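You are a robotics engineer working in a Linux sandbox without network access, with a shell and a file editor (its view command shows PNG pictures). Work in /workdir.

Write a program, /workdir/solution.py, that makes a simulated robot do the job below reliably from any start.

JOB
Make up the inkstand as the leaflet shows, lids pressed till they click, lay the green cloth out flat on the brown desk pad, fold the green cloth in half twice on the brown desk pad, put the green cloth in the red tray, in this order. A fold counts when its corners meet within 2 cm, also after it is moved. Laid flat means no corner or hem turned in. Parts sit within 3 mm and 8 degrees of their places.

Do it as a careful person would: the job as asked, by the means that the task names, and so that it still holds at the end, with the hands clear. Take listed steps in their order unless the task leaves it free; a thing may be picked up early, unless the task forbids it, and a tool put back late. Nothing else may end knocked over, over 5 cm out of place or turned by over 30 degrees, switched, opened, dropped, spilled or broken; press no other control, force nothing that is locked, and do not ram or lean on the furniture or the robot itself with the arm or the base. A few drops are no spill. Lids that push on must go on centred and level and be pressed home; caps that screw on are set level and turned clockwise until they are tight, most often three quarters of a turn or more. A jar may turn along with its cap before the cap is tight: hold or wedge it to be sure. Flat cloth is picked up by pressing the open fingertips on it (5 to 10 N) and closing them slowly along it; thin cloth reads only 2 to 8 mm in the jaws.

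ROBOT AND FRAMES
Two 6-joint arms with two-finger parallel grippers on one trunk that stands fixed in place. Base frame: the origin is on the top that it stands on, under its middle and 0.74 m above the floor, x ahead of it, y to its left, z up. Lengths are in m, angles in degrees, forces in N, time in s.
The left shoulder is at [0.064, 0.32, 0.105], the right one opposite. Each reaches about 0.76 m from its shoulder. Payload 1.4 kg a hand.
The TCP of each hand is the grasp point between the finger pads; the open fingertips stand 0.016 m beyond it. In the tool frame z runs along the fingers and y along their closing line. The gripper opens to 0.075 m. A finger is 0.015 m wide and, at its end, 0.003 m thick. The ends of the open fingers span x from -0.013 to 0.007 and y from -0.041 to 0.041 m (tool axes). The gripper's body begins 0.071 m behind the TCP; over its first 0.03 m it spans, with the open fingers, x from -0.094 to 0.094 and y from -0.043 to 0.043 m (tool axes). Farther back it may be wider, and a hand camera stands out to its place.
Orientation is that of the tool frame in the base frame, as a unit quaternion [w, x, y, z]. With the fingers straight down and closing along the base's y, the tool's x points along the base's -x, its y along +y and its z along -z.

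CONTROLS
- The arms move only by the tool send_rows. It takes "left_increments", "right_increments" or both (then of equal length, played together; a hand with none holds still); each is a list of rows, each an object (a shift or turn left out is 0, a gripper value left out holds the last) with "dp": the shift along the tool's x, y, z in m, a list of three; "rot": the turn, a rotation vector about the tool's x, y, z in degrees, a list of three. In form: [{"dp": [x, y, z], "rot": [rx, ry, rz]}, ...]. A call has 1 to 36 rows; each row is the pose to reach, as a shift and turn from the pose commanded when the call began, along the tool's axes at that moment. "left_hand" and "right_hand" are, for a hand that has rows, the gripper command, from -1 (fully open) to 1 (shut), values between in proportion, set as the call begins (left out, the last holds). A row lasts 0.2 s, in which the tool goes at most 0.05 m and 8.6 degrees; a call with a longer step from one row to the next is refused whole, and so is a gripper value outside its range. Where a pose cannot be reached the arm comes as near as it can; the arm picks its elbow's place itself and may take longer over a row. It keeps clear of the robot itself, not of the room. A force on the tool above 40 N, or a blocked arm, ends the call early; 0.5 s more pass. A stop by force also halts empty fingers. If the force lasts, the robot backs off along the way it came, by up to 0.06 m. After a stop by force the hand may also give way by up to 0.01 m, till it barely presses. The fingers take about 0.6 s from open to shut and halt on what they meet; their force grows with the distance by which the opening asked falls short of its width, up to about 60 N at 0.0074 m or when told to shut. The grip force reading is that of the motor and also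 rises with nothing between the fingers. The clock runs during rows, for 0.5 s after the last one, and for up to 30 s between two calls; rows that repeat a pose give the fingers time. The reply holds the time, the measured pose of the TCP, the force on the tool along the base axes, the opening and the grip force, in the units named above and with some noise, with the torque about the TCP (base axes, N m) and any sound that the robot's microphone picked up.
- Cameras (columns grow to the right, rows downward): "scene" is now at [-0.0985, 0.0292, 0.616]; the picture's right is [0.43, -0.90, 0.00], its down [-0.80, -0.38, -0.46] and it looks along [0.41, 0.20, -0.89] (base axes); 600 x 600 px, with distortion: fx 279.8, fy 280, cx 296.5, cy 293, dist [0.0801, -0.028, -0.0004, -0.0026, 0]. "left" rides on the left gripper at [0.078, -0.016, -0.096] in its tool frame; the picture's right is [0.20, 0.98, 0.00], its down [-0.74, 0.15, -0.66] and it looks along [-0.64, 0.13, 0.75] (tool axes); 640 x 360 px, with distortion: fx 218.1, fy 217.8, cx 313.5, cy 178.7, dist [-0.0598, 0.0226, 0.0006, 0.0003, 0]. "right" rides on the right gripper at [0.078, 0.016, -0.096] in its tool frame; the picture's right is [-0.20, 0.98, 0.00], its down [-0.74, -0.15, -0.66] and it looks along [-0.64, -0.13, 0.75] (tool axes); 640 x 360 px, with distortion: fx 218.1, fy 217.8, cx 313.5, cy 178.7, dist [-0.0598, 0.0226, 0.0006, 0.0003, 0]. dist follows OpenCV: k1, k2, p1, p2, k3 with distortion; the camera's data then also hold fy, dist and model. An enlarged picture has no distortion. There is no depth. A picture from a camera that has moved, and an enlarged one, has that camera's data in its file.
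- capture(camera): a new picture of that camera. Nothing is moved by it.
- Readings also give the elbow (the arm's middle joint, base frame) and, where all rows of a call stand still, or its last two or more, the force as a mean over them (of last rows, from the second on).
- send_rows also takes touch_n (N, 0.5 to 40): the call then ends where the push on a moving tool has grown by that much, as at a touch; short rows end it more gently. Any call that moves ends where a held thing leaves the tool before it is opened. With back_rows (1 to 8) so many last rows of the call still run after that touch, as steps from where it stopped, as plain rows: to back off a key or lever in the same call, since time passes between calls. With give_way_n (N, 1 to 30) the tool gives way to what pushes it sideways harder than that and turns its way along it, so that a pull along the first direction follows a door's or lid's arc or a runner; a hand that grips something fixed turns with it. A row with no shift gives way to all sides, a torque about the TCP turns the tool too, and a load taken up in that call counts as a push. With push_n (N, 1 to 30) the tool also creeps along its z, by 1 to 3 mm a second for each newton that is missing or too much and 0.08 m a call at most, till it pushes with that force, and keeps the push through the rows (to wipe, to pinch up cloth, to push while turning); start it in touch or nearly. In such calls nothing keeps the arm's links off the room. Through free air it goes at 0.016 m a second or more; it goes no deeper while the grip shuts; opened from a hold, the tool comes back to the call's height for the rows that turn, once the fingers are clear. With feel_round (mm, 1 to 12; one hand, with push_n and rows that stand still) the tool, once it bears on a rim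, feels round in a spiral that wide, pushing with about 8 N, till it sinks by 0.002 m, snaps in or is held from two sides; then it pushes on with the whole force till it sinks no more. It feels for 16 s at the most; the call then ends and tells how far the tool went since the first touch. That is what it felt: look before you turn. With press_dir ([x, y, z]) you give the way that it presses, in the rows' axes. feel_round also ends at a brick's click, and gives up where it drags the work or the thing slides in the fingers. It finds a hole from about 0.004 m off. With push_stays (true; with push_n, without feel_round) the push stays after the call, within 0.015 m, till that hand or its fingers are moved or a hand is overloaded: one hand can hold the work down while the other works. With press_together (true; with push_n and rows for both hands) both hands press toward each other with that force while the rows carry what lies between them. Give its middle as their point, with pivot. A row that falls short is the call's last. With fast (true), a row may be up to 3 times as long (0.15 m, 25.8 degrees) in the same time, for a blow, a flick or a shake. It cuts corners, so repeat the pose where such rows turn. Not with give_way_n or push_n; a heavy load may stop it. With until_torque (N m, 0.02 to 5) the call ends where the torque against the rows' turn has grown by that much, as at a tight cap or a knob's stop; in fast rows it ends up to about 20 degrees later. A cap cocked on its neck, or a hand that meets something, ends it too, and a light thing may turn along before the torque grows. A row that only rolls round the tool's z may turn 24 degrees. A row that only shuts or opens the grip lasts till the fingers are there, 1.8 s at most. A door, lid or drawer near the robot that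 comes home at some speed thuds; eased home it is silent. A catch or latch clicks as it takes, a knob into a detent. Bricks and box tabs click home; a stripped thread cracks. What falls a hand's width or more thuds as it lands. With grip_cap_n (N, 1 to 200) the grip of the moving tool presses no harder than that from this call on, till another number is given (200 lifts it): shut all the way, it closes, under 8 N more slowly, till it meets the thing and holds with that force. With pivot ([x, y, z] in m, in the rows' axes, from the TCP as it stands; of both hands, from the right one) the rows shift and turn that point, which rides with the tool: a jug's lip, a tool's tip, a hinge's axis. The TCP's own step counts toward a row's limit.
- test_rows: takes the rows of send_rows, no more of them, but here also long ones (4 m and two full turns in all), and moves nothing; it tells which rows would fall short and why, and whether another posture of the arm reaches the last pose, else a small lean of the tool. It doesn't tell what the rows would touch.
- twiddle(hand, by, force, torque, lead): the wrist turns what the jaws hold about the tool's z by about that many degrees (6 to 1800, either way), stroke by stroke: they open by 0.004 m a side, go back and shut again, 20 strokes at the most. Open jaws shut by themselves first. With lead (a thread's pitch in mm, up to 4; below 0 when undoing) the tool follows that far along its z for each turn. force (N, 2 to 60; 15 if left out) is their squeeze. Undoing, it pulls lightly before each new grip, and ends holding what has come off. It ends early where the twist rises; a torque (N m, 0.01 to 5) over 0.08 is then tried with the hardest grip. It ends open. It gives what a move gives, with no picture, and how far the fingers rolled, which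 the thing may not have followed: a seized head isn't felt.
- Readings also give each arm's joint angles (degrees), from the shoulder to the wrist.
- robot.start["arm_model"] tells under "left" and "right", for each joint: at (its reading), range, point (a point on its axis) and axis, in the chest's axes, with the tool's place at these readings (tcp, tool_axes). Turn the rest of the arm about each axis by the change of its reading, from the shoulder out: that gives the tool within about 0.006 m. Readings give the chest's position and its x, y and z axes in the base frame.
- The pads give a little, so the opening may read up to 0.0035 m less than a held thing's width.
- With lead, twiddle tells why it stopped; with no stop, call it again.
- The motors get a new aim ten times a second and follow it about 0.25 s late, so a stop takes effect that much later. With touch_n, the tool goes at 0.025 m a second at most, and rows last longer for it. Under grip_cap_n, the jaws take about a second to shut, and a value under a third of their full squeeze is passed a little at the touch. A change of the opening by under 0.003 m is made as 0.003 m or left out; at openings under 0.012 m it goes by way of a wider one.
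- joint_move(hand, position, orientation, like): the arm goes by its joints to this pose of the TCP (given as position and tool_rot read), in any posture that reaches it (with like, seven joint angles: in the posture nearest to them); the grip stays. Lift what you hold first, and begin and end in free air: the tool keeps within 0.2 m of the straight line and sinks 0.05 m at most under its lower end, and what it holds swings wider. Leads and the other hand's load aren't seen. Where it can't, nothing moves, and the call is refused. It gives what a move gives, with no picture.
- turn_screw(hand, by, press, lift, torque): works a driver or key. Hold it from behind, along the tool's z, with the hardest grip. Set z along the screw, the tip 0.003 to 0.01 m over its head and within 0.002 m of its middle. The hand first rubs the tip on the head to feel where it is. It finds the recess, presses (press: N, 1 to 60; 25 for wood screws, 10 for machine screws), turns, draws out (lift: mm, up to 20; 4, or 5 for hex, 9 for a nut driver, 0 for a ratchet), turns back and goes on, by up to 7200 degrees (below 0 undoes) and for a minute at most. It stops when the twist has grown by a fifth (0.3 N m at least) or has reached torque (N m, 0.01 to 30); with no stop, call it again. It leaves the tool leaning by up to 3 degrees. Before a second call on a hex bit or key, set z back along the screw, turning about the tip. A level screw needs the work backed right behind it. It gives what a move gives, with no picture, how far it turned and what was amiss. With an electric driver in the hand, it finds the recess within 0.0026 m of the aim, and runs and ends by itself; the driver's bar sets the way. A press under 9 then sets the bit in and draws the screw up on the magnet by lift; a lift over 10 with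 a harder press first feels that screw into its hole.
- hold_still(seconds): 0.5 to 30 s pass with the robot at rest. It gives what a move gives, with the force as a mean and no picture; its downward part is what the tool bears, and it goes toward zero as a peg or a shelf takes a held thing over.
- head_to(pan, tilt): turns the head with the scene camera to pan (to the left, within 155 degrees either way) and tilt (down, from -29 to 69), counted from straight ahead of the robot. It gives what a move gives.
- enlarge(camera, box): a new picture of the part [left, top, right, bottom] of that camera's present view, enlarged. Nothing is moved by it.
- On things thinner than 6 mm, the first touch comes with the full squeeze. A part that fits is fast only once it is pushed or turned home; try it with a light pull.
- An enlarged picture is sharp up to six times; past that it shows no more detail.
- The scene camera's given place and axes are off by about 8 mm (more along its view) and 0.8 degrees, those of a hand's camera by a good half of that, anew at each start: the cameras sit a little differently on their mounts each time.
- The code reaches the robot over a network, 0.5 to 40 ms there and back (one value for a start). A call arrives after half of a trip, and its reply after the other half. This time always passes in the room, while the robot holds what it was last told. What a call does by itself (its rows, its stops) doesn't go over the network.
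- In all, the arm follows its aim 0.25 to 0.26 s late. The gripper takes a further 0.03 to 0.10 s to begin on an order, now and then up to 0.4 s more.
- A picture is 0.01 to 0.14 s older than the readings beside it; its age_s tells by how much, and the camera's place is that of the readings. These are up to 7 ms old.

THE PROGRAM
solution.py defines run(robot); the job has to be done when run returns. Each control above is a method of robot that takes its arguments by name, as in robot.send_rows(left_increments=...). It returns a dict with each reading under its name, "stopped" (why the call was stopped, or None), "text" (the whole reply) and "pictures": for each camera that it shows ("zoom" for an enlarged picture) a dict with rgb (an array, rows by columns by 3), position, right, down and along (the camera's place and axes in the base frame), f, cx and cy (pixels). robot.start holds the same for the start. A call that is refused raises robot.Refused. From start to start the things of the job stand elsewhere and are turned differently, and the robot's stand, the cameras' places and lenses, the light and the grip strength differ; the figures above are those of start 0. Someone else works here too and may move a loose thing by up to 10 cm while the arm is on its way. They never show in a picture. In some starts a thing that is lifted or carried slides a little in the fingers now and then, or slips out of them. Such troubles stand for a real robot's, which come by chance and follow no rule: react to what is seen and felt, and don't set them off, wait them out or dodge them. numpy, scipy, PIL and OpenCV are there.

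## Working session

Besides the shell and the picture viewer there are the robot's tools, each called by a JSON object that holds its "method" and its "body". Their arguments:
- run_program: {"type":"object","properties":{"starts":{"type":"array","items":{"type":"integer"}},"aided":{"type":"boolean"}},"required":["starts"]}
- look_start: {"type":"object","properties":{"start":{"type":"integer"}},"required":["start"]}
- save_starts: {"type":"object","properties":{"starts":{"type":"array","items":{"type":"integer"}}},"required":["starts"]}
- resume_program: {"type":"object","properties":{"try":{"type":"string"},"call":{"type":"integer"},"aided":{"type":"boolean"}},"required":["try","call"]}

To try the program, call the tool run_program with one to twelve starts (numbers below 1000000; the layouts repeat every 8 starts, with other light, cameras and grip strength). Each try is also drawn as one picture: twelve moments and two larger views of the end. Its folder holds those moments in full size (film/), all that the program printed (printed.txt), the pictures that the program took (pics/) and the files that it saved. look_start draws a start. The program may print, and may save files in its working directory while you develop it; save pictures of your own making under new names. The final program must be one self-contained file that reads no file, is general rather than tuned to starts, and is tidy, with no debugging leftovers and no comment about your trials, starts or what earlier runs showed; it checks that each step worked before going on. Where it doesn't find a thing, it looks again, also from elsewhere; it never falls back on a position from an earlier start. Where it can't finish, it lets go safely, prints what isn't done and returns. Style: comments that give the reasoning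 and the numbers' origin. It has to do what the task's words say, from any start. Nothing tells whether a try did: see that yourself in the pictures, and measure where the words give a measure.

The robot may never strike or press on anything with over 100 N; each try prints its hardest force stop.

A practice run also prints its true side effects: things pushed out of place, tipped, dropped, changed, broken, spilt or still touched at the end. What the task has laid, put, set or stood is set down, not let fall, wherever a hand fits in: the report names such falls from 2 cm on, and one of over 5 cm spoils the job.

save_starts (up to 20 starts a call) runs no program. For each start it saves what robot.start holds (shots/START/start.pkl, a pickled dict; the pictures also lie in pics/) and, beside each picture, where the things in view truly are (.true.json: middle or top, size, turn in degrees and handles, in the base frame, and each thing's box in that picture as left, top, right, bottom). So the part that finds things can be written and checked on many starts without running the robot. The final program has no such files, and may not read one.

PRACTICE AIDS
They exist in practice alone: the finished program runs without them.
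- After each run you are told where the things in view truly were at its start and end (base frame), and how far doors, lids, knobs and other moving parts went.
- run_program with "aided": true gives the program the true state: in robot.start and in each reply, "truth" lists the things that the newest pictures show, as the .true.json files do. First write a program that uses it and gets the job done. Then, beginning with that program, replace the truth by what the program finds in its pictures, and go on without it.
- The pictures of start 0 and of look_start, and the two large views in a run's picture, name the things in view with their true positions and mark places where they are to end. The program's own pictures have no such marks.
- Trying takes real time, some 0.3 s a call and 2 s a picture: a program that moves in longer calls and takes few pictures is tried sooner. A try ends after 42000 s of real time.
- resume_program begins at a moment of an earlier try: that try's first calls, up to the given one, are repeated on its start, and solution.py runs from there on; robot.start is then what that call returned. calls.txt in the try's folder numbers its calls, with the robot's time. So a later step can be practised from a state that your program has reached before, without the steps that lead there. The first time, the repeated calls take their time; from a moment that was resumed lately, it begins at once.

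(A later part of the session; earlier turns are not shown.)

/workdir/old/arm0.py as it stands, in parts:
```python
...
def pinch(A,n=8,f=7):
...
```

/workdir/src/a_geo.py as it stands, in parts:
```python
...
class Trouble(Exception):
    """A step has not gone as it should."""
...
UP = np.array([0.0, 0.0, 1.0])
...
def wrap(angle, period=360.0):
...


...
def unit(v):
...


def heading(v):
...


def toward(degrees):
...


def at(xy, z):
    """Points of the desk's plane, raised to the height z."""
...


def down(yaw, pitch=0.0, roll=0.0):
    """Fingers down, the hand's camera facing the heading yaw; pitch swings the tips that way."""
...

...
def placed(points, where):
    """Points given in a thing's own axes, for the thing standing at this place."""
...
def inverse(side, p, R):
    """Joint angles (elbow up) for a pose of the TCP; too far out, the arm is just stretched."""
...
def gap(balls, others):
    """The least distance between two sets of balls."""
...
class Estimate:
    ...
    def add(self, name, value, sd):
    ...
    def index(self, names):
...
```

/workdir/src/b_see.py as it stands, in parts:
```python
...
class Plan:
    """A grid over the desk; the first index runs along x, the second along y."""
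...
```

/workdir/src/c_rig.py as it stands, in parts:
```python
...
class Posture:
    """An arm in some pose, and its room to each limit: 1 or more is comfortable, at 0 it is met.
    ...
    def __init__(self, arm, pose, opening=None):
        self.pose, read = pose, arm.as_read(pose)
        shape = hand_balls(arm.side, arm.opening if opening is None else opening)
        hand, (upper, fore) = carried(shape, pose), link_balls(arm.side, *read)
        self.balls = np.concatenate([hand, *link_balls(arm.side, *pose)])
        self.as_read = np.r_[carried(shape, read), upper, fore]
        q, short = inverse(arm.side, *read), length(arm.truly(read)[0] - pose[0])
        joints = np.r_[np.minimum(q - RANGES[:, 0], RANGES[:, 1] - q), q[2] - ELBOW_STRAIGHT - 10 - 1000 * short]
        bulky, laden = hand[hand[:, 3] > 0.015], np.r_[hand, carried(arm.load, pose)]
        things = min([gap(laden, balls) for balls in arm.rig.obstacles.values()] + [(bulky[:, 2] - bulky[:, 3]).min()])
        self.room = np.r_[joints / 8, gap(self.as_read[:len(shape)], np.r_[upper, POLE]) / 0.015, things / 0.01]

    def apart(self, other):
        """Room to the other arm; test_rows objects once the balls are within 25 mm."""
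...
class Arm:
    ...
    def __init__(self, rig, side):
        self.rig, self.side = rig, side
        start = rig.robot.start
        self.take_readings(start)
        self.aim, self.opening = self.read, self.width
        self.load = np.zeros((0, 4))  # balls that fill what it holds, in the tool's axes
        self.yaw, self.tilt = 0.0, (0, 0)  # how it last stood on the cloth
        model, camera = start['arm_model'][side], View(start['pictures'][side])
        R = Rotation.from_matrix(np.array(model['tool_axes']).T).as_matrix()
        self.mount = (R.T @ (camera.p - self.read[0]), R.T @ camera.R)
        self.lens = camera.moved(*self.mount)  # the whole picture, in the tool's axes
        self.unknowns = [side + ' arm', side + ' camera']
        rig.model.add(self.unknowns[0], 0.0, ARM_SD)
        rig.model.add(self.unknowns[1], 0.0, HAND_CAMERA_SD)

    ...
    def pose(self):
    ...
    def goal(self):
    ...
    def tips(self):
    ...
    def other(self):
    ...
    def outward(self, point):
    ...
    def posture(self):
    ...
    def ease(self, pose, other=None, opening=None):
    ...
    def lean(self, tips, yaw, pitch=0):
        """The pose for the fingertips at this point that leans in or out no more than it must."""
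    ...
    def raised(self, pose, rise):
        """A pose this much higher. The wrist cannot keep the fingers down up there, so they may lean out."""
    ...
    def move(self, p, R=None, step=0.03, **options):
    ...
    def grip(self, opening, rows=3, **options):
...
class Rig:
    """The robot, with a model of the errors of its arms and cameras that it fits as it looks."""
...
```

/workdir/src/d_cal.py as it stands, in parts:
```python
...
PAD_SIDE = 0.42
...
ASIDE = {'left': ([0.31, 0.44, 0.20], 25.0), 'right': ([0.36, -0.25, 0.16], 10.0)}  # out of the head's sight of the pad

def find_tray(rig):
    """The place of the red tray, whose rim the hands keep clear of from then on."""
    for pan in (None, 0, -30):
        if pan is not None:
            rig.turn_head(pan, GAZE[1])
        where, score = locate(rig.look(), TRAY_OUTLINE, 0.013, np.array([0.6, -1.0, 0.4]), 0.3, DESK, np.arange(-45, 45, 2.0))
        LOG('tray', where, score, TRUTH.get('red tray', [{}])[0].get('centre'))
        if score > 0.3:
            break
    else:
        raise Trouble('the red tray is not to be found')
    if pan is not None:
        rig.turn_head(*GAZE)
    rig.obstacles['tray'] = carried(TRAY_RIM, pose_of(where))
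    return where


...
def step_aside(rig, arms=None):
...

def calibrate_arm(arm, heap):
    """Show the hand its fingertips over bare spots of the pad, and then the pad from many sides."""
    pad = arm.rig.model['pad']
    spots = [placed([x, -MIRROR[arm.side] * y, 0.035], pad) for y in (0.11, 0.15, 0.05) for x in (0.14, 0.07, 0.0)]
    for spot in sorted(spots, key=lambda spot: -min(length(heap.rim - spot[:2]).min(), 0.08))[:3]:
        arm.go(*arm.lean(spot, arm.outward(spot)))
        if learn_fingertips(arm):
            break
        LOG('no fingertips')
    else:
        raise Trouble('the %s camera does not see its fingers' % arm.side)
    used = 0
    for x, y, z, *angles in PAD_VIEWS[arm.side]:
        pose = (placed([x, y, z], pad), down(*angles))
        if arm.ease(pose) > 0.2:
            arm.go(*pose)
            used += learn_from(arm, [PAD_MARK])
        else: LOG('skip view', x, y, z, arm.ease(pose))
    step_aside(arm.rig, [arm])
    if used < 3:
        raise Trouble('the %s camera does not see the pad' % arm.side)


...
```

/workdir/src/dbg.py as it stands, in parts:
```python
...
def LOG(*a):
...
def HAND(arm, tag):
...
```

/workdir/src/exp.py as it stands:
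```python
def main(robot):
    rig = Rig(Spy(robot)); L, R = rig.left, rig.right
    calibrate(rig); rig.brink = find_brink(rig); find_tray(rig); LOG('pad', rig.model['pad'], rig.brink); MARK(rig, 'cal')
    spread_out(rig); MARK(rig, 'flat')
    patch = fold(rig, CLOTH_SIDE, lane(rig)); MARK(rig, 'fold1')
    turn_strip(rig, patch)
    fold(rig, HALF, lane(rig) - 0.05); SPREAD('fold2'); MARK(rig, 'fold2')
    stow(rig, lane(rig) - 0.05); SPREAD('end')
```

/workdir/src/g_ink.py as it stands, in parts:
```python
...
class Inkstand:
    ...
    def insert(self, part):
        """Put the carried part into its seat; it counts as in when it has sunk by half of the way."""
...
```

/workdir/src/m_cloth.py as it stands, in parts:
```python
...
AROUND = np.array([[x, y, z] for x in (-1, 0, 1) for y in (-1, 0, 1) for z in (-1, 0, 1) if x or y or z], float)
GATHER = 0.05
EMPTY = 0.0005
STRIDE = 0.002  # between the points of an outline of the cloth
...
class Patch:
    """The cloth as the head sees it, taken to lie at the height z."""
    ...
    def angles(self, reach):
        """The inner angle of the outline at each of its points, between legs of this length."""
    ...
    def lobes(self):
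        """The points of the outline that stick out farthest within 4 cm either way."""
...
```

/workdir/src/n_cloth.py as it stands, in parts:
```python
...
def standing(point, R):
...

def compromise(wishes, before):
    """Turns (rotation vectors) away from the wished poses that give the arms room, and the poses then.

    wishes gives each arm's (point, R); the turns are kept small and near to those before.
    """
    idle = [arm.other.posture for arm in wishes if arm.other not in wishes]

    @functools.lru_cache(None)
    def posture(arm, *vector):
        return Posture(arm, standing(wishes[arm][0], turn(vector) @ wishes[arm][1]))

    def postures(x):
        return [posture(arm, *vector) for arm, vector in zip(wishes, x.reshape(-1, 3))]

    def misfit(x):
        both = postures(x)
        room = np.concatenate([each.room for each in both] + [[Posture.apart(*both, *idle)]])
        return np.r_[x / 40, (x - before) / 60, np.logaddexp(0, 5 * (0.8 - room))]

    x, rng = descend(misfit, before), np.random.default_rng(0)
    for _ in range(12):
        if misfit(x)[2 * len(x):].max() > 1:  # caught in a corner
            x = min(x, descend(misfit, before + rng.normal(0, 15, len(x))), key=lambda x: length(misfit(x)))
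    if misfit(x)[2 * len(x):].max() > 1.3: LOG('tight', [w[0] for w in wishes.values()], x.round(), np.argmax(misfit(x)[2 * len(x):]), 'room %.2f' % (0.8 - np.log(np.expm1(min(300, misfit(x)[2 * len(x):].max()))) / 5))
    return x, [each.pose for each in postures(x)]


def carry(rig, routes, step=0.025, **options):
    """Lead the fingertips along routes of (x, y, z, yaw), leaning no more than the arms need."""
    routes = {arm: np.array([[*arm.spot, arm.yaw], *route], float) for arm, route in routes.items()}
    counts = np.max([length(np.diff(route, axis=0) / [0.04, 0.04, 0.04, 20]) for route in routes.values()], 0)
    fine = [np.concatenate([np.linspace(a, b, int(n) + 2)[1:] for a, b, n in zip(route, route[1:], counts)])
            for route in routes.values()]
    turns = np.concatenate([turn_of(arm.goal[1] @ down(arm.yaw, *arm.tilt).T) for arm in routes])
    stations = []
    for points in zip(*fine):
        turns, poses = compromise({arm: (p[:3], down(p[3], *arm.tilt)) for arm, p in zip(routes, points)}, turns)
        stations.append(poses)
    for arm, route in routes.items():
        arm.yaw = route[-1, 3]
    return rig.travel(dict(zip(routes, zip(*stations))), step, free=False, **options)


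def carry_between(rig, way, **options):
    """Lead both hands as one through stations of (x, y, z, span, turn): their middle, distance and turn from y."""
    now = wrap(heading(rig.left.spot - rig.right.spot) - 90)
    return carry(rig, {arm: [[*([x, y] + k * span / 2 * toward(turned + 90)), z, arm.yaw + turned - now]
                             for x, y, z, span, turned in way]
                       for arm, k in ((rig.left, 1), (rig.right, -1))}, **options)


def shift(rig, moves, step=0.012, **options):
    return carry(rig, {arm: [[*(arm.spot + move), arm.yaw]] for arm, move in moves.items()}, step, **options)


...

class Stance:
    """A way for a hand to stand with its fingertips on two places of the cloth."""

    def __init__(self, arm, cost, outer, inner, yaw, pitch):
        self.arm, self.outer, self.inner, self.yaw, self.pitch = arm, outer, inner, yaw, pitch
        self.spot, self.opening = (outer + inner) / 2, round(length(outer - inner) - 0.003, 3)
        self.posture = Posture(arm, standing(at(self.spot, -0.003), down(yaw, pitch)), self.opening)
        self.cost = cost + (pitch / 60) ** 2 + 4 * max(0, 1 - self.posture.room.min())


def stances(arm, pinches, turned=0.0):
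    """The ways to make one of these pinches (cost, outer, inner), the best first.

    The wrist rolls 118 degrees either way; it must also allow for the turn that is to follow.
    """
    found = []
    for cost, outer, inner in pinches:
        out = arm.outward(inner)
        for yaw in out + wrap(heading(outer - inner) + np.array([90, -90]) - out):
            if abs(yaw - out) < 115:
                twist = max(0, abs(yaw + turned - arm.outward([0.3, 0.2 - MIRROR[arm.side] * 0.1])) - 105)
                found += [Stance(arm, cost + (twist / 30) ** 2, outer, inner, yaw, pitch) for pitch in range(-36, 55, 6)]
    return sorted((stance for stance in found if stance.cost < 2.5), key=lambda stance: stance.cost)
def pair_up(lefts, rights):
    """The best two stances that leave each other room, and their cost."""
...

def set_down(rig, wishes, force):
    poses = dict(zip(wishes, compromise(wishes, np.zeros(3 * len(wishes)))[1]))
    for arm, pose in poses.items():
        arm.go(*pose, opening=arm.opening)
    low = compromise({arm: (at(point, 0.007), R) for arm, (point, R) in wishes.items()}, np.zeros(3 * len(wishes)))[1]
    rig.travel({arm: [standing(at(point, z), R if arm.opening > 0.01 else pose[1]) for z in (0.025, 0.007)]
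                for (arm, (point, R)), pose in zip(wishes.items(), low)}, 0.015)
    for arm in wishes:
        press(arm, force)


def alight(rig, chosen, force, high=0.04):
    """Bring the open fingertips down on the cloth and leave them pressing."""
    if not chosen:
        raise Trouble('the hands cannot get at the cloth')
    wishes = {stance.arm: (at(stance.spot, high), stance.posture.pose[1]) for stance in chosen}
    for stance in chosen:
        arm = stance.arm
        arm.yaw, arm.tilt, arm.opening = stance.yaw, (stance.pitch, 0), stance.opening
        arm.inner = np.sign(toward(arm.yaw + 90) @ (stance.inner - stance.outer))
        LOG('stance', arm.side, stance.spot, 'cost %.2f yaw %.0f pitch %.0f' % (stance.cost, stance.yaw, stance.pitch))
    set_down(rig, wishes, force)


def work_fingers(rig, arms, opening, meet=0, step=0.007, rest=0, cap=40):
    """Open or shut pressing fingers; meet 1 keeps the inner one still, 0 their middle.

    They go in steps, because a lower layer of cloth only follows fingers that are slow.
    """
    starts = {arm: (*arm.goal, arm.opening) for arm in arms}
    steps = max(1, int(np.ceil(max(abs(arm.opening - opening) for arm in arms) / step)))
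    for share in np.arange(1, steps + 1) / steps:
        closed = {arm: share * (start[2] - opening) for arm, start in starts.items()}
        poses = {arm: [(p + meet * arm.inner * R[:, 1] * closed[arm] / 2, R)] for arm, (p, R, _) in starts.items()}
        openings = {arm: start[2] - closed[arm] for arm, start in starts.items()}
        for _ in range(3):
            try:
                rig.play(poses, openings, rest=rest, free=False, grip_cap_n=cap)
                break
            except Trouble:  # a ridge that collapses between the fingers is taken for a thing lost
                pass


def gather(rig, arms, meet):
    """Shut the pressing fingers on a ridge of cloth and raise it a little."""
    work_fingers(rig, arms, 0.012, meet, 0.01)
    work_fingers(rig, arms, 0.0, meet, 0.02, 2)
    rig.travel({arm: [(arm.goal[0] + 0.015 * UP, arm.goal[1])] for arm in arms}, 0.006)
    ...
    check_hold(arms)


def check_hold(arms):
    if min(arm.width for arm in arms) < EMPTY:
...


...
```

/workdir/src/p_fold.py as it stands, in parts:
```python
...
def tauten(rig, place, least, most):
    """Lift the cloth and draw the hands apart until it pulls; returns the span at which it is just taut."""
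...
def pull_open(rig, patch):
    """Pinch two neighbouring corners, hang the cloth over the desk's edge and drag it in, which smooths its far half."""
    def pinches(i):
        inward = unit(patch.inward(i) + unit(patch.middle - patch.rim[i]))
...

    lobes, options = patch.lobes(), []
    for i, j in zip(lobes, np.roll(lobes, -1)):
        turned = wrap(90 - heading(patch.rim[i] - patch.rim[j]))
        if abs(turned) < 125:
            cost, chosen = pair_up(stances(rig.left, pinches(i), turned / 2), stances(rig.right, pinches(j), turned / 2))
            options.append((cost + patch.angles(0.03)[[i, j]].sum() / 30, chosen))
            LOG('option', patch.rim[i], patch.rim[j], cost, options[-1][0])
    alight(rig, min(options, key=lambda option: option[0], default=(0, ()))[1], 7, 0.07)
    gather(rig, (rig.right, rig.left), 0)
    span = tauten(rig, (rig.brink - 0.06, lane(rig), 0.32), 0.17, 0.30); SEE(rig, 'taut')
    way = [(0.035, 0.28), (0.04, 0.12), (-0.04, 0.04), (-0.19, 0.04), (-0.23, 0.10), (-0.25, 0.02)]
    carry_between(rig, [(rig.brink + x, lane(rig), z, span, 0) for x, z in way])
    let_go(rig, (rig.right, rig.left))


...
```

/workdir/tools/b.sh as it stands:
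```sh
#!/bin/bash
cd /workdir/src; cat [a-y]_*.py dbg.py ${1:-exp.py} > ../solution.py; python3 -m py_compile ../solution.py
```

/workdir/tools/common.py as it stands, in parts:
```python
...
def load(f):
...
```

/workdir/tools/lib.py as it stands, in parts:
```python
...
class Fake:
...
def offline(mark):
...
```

```bash
cd /workdir; ls; ls src tools /tmp/*.py 2>&1 | head -60; ls runs/065_start5 | head -30; ls shots/0 shots/0/pics; nproc; free -g | head -2
```

```text
__pycache__
old
pics
runs
shots
solution.py
src
start0
tools
/tmp/g_ink_old.py
/tmp/heap.py
/tmp/t.py
/tmp/t1.py
/tmp/t2.py
/tmp/t3.py
/tmp/t4.py
/tmp/t5.py
/tmp/t6.py
/tmp/two.py

src:
a_geo.py
b_see.py
c_rig.py
d_cal.py
dbg.py
exp.py
exp_cal.txt
exp_cloth.txt
exp_fold2.txt
exp_ink.txt
exp_release.txt
exp_scoop.txt
exp_sfold.txt
exp_trial.txt
f_ink.py
g_ink.py
m_cloth.py
n_cloth.py
old_n_cloth.txt
old_x_tmp.txt
p_fold.py

tools:
b.sh
ba.py
base_geo.py
basefits.pkl
common.py
d.sh
ds.py
dsl.py
kin0.py
l.sh
last.sh
lib.py
mont.py
replay.py
shape.py
t.py
tips.py
truecam.py
calls.txt
d001_pad.jpg
d002_learn.jpg
d003_learn.jpg
d004_learn.jpg
d005_learn.jpg
d006_learn.jpg
d007_learn.jpg
d008_learn.jpg
d009_learn.jpg
d010_learn.jpg
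d011_learn.jpg
d012_learn.jpg
d013_learn.jpg
d014_p.jpg
d015_p.jpg
d016_p.jpg
d017_p.jpg
film.png
log.txt
mark_cal.pkl
mark_spread49.pkl
mark_spread53.pkl
mark_spread57.pkl
mark_spread61.pkl
printed.txt
solution.py
shots/0:
pics
start.pkl

shots/0/pics:
000_left.json
000_left.png
000_left.true.json
000_right.json
000_right.png
000_right.true.json
000_scene.json
000_scene.png
000_scene.true.json
2
               total        used        free      shared  buff/cache   available
Mem:               3           0           3           0           0           3
```

```bash
cd /workdir && python3 - <<'E'
s = open('/workdir/src/d_cal.py').read()
s = s.replace('''    find_tray(rig)
    heap = Patch(rig)
''', '''    rig.obstacles['parts tray'] = beside_pad(rig, 0.135)  # as high as a pen stands
    rig.left.move(*rig.left.raised(rig.left.goal, max(0, 0.19 - rig.left.tips[2])))
    step_aside(rig)
    find_tray(rig)
    heap = Patch(rig)
''')
s = s.replace('''def calibrate_arm(''', '''def beside_pad(rig, height):
    """Balls that fill the front of the desk to the left of the pad, where the parts tray stands."""
    plan = Plan((0.04, PAD_SIDE / 2 + 0.035), (0.21, 0.50), 0.04)
    spots = placed(at(plan.xy.reshape(-1, 2), height - 0.035), rig.model['pad'])
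    return np.c_[spots, np.full(len(spots), 0.035)]


def calibrate_arm(''')
open('/workdir/src/d_cal.py', 'w').write(s)
s = open('/workdir/src/c_rig.py').read()
s = s.replace('''        things = min([gap(laden, balls) for balls in arm.rig.obstacles.values()] + [(bulky[:, 2] - bulky[:, 3]).min()])
''', '''        desk, leaflet = (bulky[:, 2] - bulky[:, 3]).min(), (hand[:, 0] - hand[:, 3]).min() - BACK
        things = min([gap(laden, balls) for balls in arm.rig.obstacles.values()] + [desk, leaflet])
''').replace("POLE = ", "BACK = -0.025  # the hands stay ahead of this x; behind the arms stands the leaflet\nPOLE = ")
open('/workdir/src/c_rig.py', 'w').write(s)
E
cat > /tmp/t7.py <<'E'
import sys; sys.path.insert(0, '/workdir/tools')
from lib import *
rig, _ = offline('065_start5/mark_cal.pkl'); L, R = rig.left, rig.right
mid = np.array([0.195, 0.215])
def pinches(p, a0):
    for askew in (0, -15, 15, -30, 30):
        way = toward(a0 + askew)
        yield (askew / 30) ** 2, p + 0.002 * way, p + 0.047 * way
for pl in ([0.1333, 0.1528], [0.142, 0.148], [0.151, 0.144]):
  for tr in (0, -45):
    a = stances(L, pinches(np.array(pl), 50), tr); b = stances(R, pinches(np.array([0.2768, 0.1589]), 150), tr)
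    print(pl, tr, len(a), len(b), [(round(s.cost, 1), round(s.yaw), s.pitch) for s in a[:4]], [(round(s.cost, 1), round(s.yaw), s.pitch) for s in b[:4]])
    best = max(((round(x.posture.apart(y.posture), 1), round(x.yaw), x.pitch, round(y.yaw), y.pitch) for x in a for y in b), default=None); print('    ', best)
    c, ch = pair_up(a, b); print('    ', c, [(s.yaw, s.pitch) for s in ch])
for s in range(8):
    st = pickle.load(open('/workdir/shots/%d/start.pkl' % s, 'rb')); rig = Rig(Fake(st)); rig.model.add('pad', [0.2, 0.215, 0], [1, 1, 1]); L = rig.left
    rig.obstacles['p'] = beside_pad(rig, 0.135)
    p = L.raised(L.goal, 0.19 - L.tips[2]); w = L.way(*L.lean(*ASIDE['left']), start=p)
    T = json.load(open(glob.glob('/workdir/shots/%d/pics/*scene.true.json' % s)[0])); T = T['things'] if isinstance(T, dict) else T
    print(s, round(L.ease(L.goal), 1), round(L.ease(p), 1), len(w), round(min(map(L.ease, w)), 1), [(t['centre'], t.get('size')) for t in T if 'leaf' in t['name'] or 'parts tray' in t['name']])
E
python3 /tmp/t7.py
```

```text
[0.1333, 0.1528] 0 38 28 [(0.0, -40, -6), (0.0, -40, -12), (0.1, -40, -18), (0.2, -40, -24)] [(0.1, 60, 18), (0.2, 60, 24), (0.2, 60, 30), (0.3, 75, 12)]
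     (0.3, -10, 18, 90, 42)
     inf []
[0.1333, 0.1528] -45 38 28 [(0.0, -40, -6), (0.0, -40, -12), (0.1, -40, -18), (0.2, -40, -24)] [(0.1, 60, 18), (0.2, 60, 24), (0.2, 60, 30), (0.3, 75, 12)]
     (0.3, -10, 18, 90, 42)
     inf []
[0.142, 0.148] 0 43 28 [(0.0, -40, 0), (0.0, -40, -6), (0.0, -40, -12), (0.1, -40, -18)] [(0.1, 60, 18), (0.2, 60, 24), (0.2, 60, 30), (0.3, 75, 12)]
     (-0.0, -10, 18, 90, 42)
     inf []
[0.142, 0.148] -45 43 28 [(0.0, -40, 0), (0.0, -40, -6), (0.0, -40, -12), (0.1, -40, -18)] [(0.1, 60, 18), (0.2, 60, 24), (0.2, 60, 30), (0.3, 75, 12)]
     (-0.0, -10, 18, 90, 42)
     inf []
[0.151, 0.144] 0 45 28 [(0.0, -40, 0), (0.0, -40, -6), (0.0, -40, 6), (0.0, -40, -12)] [(0.1, 60, 18), (0.2, 60, 24), (0.2, 60, 30), (0.3, 75, 12)]
     (-0.5, -10, 18, 90, 42)
     inf []
[0.151, 0.144] -45 45 28 [(0.0, -40, 0), (0.0, -40, -6), (0.0, -40, 6), (0.0, -40, -12)] [(0.1, 60, 18), (0.2, 60, 24), (0.2, 60, 30), (0.3, 75, 12)]
     (-0.5, -10, 18, 90, 42)
     inf []
0 1.1 0.5 9 0.6 [([-0.139, 0.569, 0.133], [0.42, 0.193, 0.265]), ([0.316, 0.558, 0.019], [0.23, 0.19, 0.037])]
1 1.1 0.5 9 0.6 [([0.321, 0.554, 0.019], [0.23, 0.19, 0.037]), ([-0.153, 0.447, 0.133], [0.42, 0.193, 0.265])]
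2 1.2 0.5 9 0.6 [([-0.145, 0.495, 0.133], [0.42, 0.193, 0.265]), ([0.306, 0.549, 0.019], [0.23, 0.19, 0.037])]
3 1.3 0.5 7 0.6 [([0.313, 0.568, 0.019], [0.23, 0.19, 0.037]), ([-0.14, 0.514, 0.133], [0.42, 0.193, 0.265])]
4 1.1 0.5 9 0.6 [([-0.144, 0.504, 0.133], [0.42, 0.193, 0.265]), ([0.3, 0.535, 0.019], [0.23, 0.19, 0.037])]
5 1.4 0.5 6 0.6 [([0.3, 0.535, 0.019], [0.23, 0.19, 0.037]), ([-0.114, 0.584, 0.133], [0.42, 0.193, 0.265])]
6 1.3 0.6 7 0.7 [([0.315, 0.547, 0.019], [0.23, 0.19, 0.037]), ([-0.158, 0.525, 0.133], [0.42, 0.193, 0.265])]
7 1.3 0.5 9 0.6 [([0.3, 0.535, 0.019], [0.23, 0.19, 0.037]), ([-0.151, 0.446, 0.133], [0.42, 0.193, 0.265])]
```

```bash
cd /workdir && python3 - <<'E'
s = open('/workdir/src/n_cloth.py').read()
s = s.replace("def compromise(wishes, before):", "def compromise(wishes, before, beside=None):")
s = s.replace('''    wishes gives each arm's (point, R); the turns are kept small and near to those before.
    """
    idle = [arm.other.posture for arm in wishes if arm.other not in wishes]''', '''    wishes gives each arm's (point, R); the turns are kept small and near to those before.
    A single arm makes room for the other as it stands, or for the posture beside that it is to take.
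    """
    idle = [beside or arm.other.posture for arm in wishes if arm.other not in wishes]''')
s = s.replace("def carry(rig, routes, step=0.025, **options):", "def carry(rig, routes, step=0.025, beside=None):")
s = s.replace("for arm, p in zip(routes, points)}, turns)", "for arm, p in zip(routes, points)}, turns, beside)")
s = s.replace("step, free=False, **options)\n\n\ndef carry_between(rig, way, **options):", "step, free=False)\n\n\ndef carry_between(rig, way, step=0.025):")
s = s.replace("for arm, k in ((rig.left, 1), (rig.right, -1))}, **options)", "for arm, k in ((rig.left, 1), (rig.right, -1))}, step)")
s = s.replace('''def shift(rig, moves, step=0.012, **options):
    return carry(rig, {arm: [[*(arm.spot + move), arm.yaw]] for arm, move in moves.items()}, step, **options)''', '''def shift(rig, moves, step=0.012, beside=None):
    return carry(rig, {arm: [[*(arm.spot + move), arm.yaw]] for arm, move in moves.items()}, step, beside)''')
a = s.index('class Stance'); b = s.index('def set_down')
s = s[:a] + '''class Stance:
    """A way for a hand to stand on the cloth with its open fingertips on either side of a spot."""

    def __init__(self, arm, spot, yaw, pitch):
        self.arm, self.spot, self.yaw, self.pitch = arm, spot, yaw, pitch
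        self.posture = Posture(arm, standing(at(spot, -0.003), down(yaw, pitch)), GATHER)
        self.cost = (pitch / 60) ** 2 + 4 * max(0, 1 - self.posture.room.min())


def stance_on(arm, patch, i):
    """The best stance for pinching a lobe of the cloth, with one fingertip just inside its end."""
    found, inward = [], heading(patch.inward(i) + unit(patch.middle - patch.rim[i]))
    for askew in (0, -15, 15):
        spot = patch.rim[i] + (GATHER / 2 + 0.004) * toward(inward + askew)
        yaw = arm.outward(spot) + wrap(inward + askew + 90 - arm.outward(spot), 180)
        for pitch in range(-36, 55, 6):
            found.append(Stance(arm, spot, yaw, pitch))
            found[-1].cost += (askew / 30) ** 2
    return min(found, key=lambda stance: stance.cost)


''' + s[b:]
a = s.index('def alight'); b = s.index('def work_fingers')
s = s[:a] + s[b:]
a = s.index('def gather('); b = s.index('def check_hold')
s = s[:a] + '''def pinch(stance):
    """Press the open fingertips on the cloth, shut them on a ridge of it and raise that a little."""
    arm = stance.arm
    arm.yaw, arm.tilt, arm.opening = stance.yaw, (stance.pitch, 0), GATHER
    LOG('stance', arm.side, stance.spot, 'cost %.2f yaw %.0f pitch %.0f' % (stance.cost, stance.yaw, stance.pitch))
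    set_down(arm.rig, {arm: (at(stance.spot, 0.08), stance.posture.pose[1])}, 7); HAND(arm, 'on')
    work_fingers(arm.rig, [arm], 0.0, 0, 0.012)
    arm.grip(0.0)
    arm.move(arm.goal[0] + 0.015 * UP, step=0.006); HAND(arm, 'pinched')
    LOG('pinched', arm.width)
    check_hold([arm])


''' + s[b:]
open('/workdir/src/n_cloth.py', 'w').write(s)
s = open('/workdir/src/m_cloth.py').read()
s = s.replace("GATHER = 0.05\n", "GATHER = 0.045  # the opening from which a pinch begins\n")
open('/workdir/src/m_cloth.py', 'w').write(s)
s = open('/workdir/src/c_rig.py').read()
s = s.replace("        self.yaw, self.tilt = 0.0, (0, 0)  # how it last stood on the cloth\n", "        self.yaw, self.tilt = 0.0, (0, 0)  # how it last stood on the cloth\n        self.inner = 0  # the side, along the tool's y, of the finger that lies under scooped cloth\n")
open('/workdir/src/c_rig.py', 'w').write(s)
s = open('/workdir/src/p_fold.py').read()
a = s.index('    def pinches(i):'); b = s.index('    span = tauten(')
s = s[:a] + '''    lobes, options = patch.lobes(), []
    for i, j in zip(lobes, np.roll(lobes, -1)):
        left, right = stance_on(rig.left, patch, i), stance_on(rig.right, patch, j)
        turned = wrap(heading(left.spot - right.spot) - 90)
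        options.append((left.cost + right.cost + patch.angles(0.03)[[i, j]].sum() / 30 + (turned / 70) ** 4, left, right))
        LOG('option', patch.rim[i], patch.rim[j], left.cost, right.cost, options[-1][0])
    _, left, right = min(options, key=lambda option: option[0])
    if max(left.cost, right.cost) > 2.5:
        raise Trouble('the hands cannot get at the cloth')
    pinch(right)
    shift(rig, {rig.right: at(0.03 * unit(right.spot - left.spot), 0.02)}, beside=left.posture)
    pinch(left)
''' + s[b:]
open('/workdir/src/p_fold.py', 'w').write(s)
E
sed -i "s/LOG('pad', rig.model\['pad'\], rig.brink); MARK/rig.obstacles['parts tray'] = beside_pad(rig, 0.04); LOG('pad', rig.model['pad'], rig.brink); MARK/" src/exp.py; cp src/exp.py src/exp_cloth.txt; tools/b.sh
cat > /tmp/t7.py <<'E'
import sys; sys.path.insert(0, '/workdir/tools')
from lib import *
import lib; lib.LOG = print
rig, _ = offline('065_start5/mark_cal.pkl'); L, R = rig.left, rig.right
for pl in ([0.133, 0.1528], [0.151, 0.144]):
    l = Stance(L, np.array(pl) + 0.0265 * toward(50), -40, -6); sp = np.array([0.2768, 0.1589]) + 0.0265 * toward(150)
    p = at(sp + 0.03 * unit(sp - l.spot), 0.035); R.opening = 0
    t, poses = compromise({R: (p, down(60, 18))}, np.zeros(3), l.posture)
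    print(t, R.ease(poses[0], l.posture), inverse('right', *poses[0]))
E
python3 /tmp/t7.py
```

```text
[20.1031 24.5746  2.4478] 0.9418622572343205 [53.5324 49.6579 56.9838 51.1129 57.3154  2.7313]
[21.4764 37.7766  1.8354] 0.9619945178591177 [50.5182 62.4801 37.5025 65.3455 45.3529  1.8683]
```

{"method": "run_program", "body": {"starts": [0,2,5,6], "aided": true}}

```text
start 0: the program ran to its end; ended at 137 s after 92 calls; force stops 0; side effects: none; picture: runs/066_start0/film.png
truly, at the start (base frame, m): inkstand base middle [0.11, 0.538, 0.015], turned 94.0 degrees; inkwell middle [0.278, 0.631, 0.027], turned 97.0 degrees; pen socket middle [0.375, 0.525, 0.022], turned 92.0 degrees; desk pen middle [0.355, 0.474, 0.066], turned 92.0 degrees; inkwell middle [0.35, 0.634, 0.027], turned 88.0 degrees; pen socket middle [0.259, 0.522, 0.022], turned 92.0 degrees; desk pen middle [0.283, 0.471, 0.066], turned 92.0 degrees; sand shaker middle [0.317, 0.524, 0.028], turned 92.0 degrees; inkwell lid middle [0.351, 0.574, 0.015], turned 92.0 degrees; inkwell lid middle [0.279, 0.571, 0.015], turned 92.0 degrees; green cloth middle [0.185, 0.217, 0.025], its own corners [[0.276, 0.157, 0.006], [0.256, 0.236, 0.001], [0.128, 0.3, 0.001], [0.152, 0.144, 0.001]], 18% lying open; brown desk pad top [0.2, 0.215, 0.0], turned 90.0 degrees; red tray inside top [0.235, -0.137, 0.005], turned 90.0 degrees; inkstand leaflet middle [-0.139, 0.569, 0.133], turned 78.0 degrees; red tray middle [0.235, -0.137, 0.011], turned 90.0 degrees; inkstand parts tray middle [0.316, 0.558, 0.019], turned 92.0 degrees
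truly, at the end (base frame, m): inkstand base middle [0.11, 0.538, 0.015], turned 94.0 degrees; inkwell middle [0.278, 0.631, 0.027], turned 97.0 degrees; pen socket middle [0.375, 0.525, 0.022], turned 92.0 degrees; desk pen middle [0.355, 0.474, 0.066], turned 92.0 degrees; inkwell middle [0.35, 0.634, 0.027], turned 88.0 degrees; pen socket middle [0.259, 0.522, 0.022], turned 92.0 degrees; desk pen middle [0.283, 0.471, 0.066], turned 92.0 degrees; sand shaker middle [0.317, 0.524, 0.028], turned 92.0 degrees; inkwell lid middle [0.351, 0.574, 0.015], turned 92.0 degrees; inkwell lid middle [0.279, 0.571, 0.015], turned 92.0 degrees; green cloth middle [0.212, 0.198, 0.019], its own corners [[0.247, 0.16, 0.002], [0.304, 0.153, 0.001], [0.122, 0.301, 0.001], [0.136, 0.119, 0.009]], 25% lying open; brown desk pad top [0.2, 0.215, 0.0], turned 90.0 degrees; red tray inside top [0.235, -0.137, 0.005], turned 90.0 degrees; inkstand parts tray middle [0.316, 0.558, 0.019], turned 92.0 degrees; red tray middle [0.235, -0.137, 0.011], turned 90.0 degrees

start 2: the program ran to its end; ended at 76 s after 66 calls; force stops 0; side effects: none; picture: runs/066_start2/film.png
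truly, at the start (base frame, m): inkstand base middle [0.108, 0.549, 0.015], turned 91.0 degrees; inkwell middle [0.267, 0.623, 0.027], turned 97.0 degrees; pen socket middle [0.364, 0.516, 0.022], turned 92.0 degrees; desk pen middle [0.344, 0.465, 0.066], turned 92.0 degrees; inkwell middle [0.339, 0.625, 0.027], turned 88.0 degrees; pen socket middle [0.249, 0.513, 0.022], turned 92.0 degrees; desk pen middle [0.272, 0.463, 0.066], turned 92.0 degrees; sand shaker middle [0.307, 0.515, 0.028], turned 92.0 degrees; inkwell lid middle [0.341, 0.565, 0.015], turned 92.0 degrees; inkwell lid middle [0.269, 0.563, 0.015], turned 92.0 degrees; green cloth middle [0.185, 0.217, 0.025], its own corners [[0.276, 0.157, 0.006], [0.256, 0.236, 0.001], [0.128, 0.3, 0.001], [0.152, 0.144, 0.001]], 18% lying open; brown desk pad top [0.2, 0.215, 0.0], turned 90.0 degrees; red tray inside top [0.275, -0.128, 0.005], turned 69.0 degrees; red tray middle [0.275, -0.128, 0.011], turned 69.0 degrees; inkstand leaflet middle [-0.145, 0.495, 0.133], turned 89.0 degrees; inkstand parts tray middle [0.306, 0.549, 0.019], turned 92.0 degrees
truly, at the end (base frame, m): inkstand base middle [0.108, 0.549, 0.015], turned 91.0 degrees; inkwell middle [0.267, 0.623, 0.027], turned 97.0 degrees; pen socket middle [0.364, 0.516, 0.022], turned 92.0 degrees; desk pen middle [0.344, 0.465, 0.066], turned 92.0 degrees; inkwell middle [0.339, 0.625, 0.027], turned 88.0 degrees; pen socket middle [0.249, 0.513, 0.022], turned 92.0 degrees; desk pen middle [0.272, 0.463, 0.066], turned 92.0 degrees; sand shaker middle [0.307, 0.515, 0.028], turned 92.0 degrees; inkwell lid middle [0.341, 0.565, 0.015], turned 92.0 degrees; inkwell lid middle [0.269, 0.563, 0.015], turned 92.0 degrees; green cloth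 middle [0.185, 0.217, 0.025], its own corners [[0.276, 0.157, 0.006], [0.256, 0.236, 0.001], [0.128, 0.3, 0.001], [0.152, 0.144, 0.001]], 18% lying open; brown desk pad top [0.2, 0.215, 0.0], turned 90.0 degrees; red tray inside top [0.275, -0.128, 0.005], turned 69.0 degrees; red tray middle [0.275, -0.128, 0.011], turned 69.0 degrees; inkstand parts tray middle [0.306, 0.549, 0.019], turned 92.0 degrees

start 5: the program ran to its end; ended at 86 s after 69 calls; force stops 0; side effects: none; picture: runs/066_start5/film.png
truly, at the start (base frame, m): inkstand base middle [0.112, 0.537, 0.015], turned 93.0 degrees; inkwell middle [0.264, 0.61, 0.027], turned 95.0 degrees; pen socket middle [0.358, 0.501, 0.022], turned 90.0 degrees; desk pen middle [0.336, 0.45, 0.066], turned 90.0 degrees; inkwell middle [0.336, 0.61, 0.027], turned 86.0 degrees; pen socket middle [0.242, 0.501, 0.022], turned 90.0 degrees; desk pen middle [0.264, 0.45, 0.066], turned 90.0 degrees; sand shaker middle [0.3, 0.501, 0.028], turned 90.0 degrees; inkwell lid middle [0.336, 0.55, 0.015], turned 90.0 degrees; inkwell lid middle [0.264, 0.55, 0.015], turned 90.0 degrees; green cloth middle [0.185, 0.217, 0.025], its own corners [[0.276, 0.157, 0.006], [0.256, 0.236, 0.001], [0.128, 0.3, 0.001], [0.152, 0.144, 0.001]], 18% lying open; brown desk pad top [0.2, 0.215, 0.0], turned 90.0 degrees; red tray inside top [0.273, -0.152, 0.005], turned 83.0 degrees; inkstand parts tray middle [0.3, 0.535, 0.019], turned 90.0 degrees; red tray middle [0.273, -0.152, 0.011], turned 83.0 degrees; inkstand leaflet middle [-0.114, 0.584, 0.133], turned 88.0 degrees
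truly, at the end (base frame, m): inkstand base middle [0.112, 0.537, 0.015], turned 93.0 degrees; inkwell middle [0.264, 0.61, 0.027], turned 95.0 degrees; pen socket middle [0.358, 0.501, 0.022], turned 90.0 degrees; desk pen middle [0.336, 0.45, 0.066], turned 90.0 degrees; inkwell middle [0.336, 0.61, 0.027], turned 86.0 degrees; pen socket middle [0.242, 0.501, 0.022], turned 90.0 degrees; desk pen middle [0.264, 0.45, 0.066], turned 90.0 degrees; sand shaker middle [0.3, 0.501, 0.028], turned 90.0 degrees; inkwell lid middle [0.336, 0.55, 0.015], turned 90.0 degrees; inkwell lid middle [0.264, 0.55, 0.015], turned 90.0 degrees; green cloth middle [0.184, 0.217, 0.023], its own corners [[0.276, 0.157, 0.006], [0.256, 0.236, 0.001], [0.127, 0.302, 0.001], [0.151, 0.142, 0.001]], 19% lying open; brown desk pad top [0.2, 0.215, 0.0], turned 90.0 degrees; red tray inside top [0.273, -0.152, 0.005], turned 83.0 degrees; red tray middle [0.273, -0.152, 0.011], turned 83.0 degrees; inkstand parts tray middle [0.3, 0.535, 0.019], turned 90.0 degrees

start 6: the program ran to its end; ended at 179 s after 115 calls; force stops 0; side effects: none; picture: runs/066_start6/film.png
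truly, at the start (base frame, m): inkstand base middle [0.123, 0.567, 0.015], turned 90.0 degrees; inkwell middle [0.281, 0.623, 0.027], turned 93.0 degrees; pen socket middle [0.371, 0.512, 0.022], turned 88.0 degrees; desk pen middle [0.348, 0.461, 0.066], turned 88.0 degrees; inkwell middle [0.353, 0.621, 0.027], turned 84.0 degrees; pen socket middle [0.256, 0.515, 0.022], turned 88.0 degrees; desk pen middle [0.276, 0.463, 0.066], turned 88.0 degrees; sand shaker middle [0.314, 0.513, 0.028], turned 88.0 degrees; inkwell lid middle [0.351, 0.561, 0.015], turned 88.0 degrees; inkwell lid middle [0.279, 0.563, 0.015], turned 88.0 degrees; green cloth middle [0.185, 0.217, 0.025], its own corners [[0.276, 0.157, 0.006], [0.256, 0.236, 0.001], [0.128, 0.3, 0.001], [0.152, 0.144, 0.001]], 18% lying open; brown desk pad top [0.2, 0.215, 0.0], turned 90.0 degrees; red tray inside top [0.269, -0.143, 0.005], turned 74.0 degrees; inkstand parts tray middle [0.315, 0.547, 0.019], turned 88.0 degrees; red tray middle [0.269, -0.143, 0.011], turned 74.0 degrees; inkstand leaflet middle [-0.158, 0.525, 0.133], turned 80.0 degrees
truly, at the end (base frame, m): inkstand base middle [0.123, 0.567, 0.015], turned 90.0 degrees; inkwell middle [0.281, 0.623, 0.027], turned 93.0 degrees; pen socket middle [0.371, 0.512, 0.022], turned 88.0 degrees; desk pen middle [0.348, 0.461, 0.066], turned 88.0 degrees; inkwell middle [0.353, 0.621, 0.027], turned 84.0 degrees; pen socket middle [0.256, 0.515, 0.022], turned 88.0 degrees; desk pen middle [0.276, 0.463, 0.066], turned 88.0 degrees; sand shaker middle [0.314, 0.513, 0.028], turned 88.0 degrees; inkwell lid middle [0.351, 0.561, 0.015], turned 88.0 degrees; inkwell lid middle [0.279, 0.563, 0.015], turned 88.0 degrees; green cloth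 middle [0.215, 0.226, 0.01], its own corners [[0.326, 0.106, 0.001], [0.277, 0.307, 0.001], [0.105, 0.255, 0.001], [0.179, 0.067, 0.001]], 42% lying open; brown desk pad top [0.2, 0.215, 0.0], turned 90.0 degrees; red tray inside top [0.269, -0.143, 0.005], turned 74.0 degrees; red tray middle [0.269, -0.143, 0.011], turned 74.0 degrees; inkstand parts tray middle [0.315, 0.547, 0.019], turned 88.0 degrees
```

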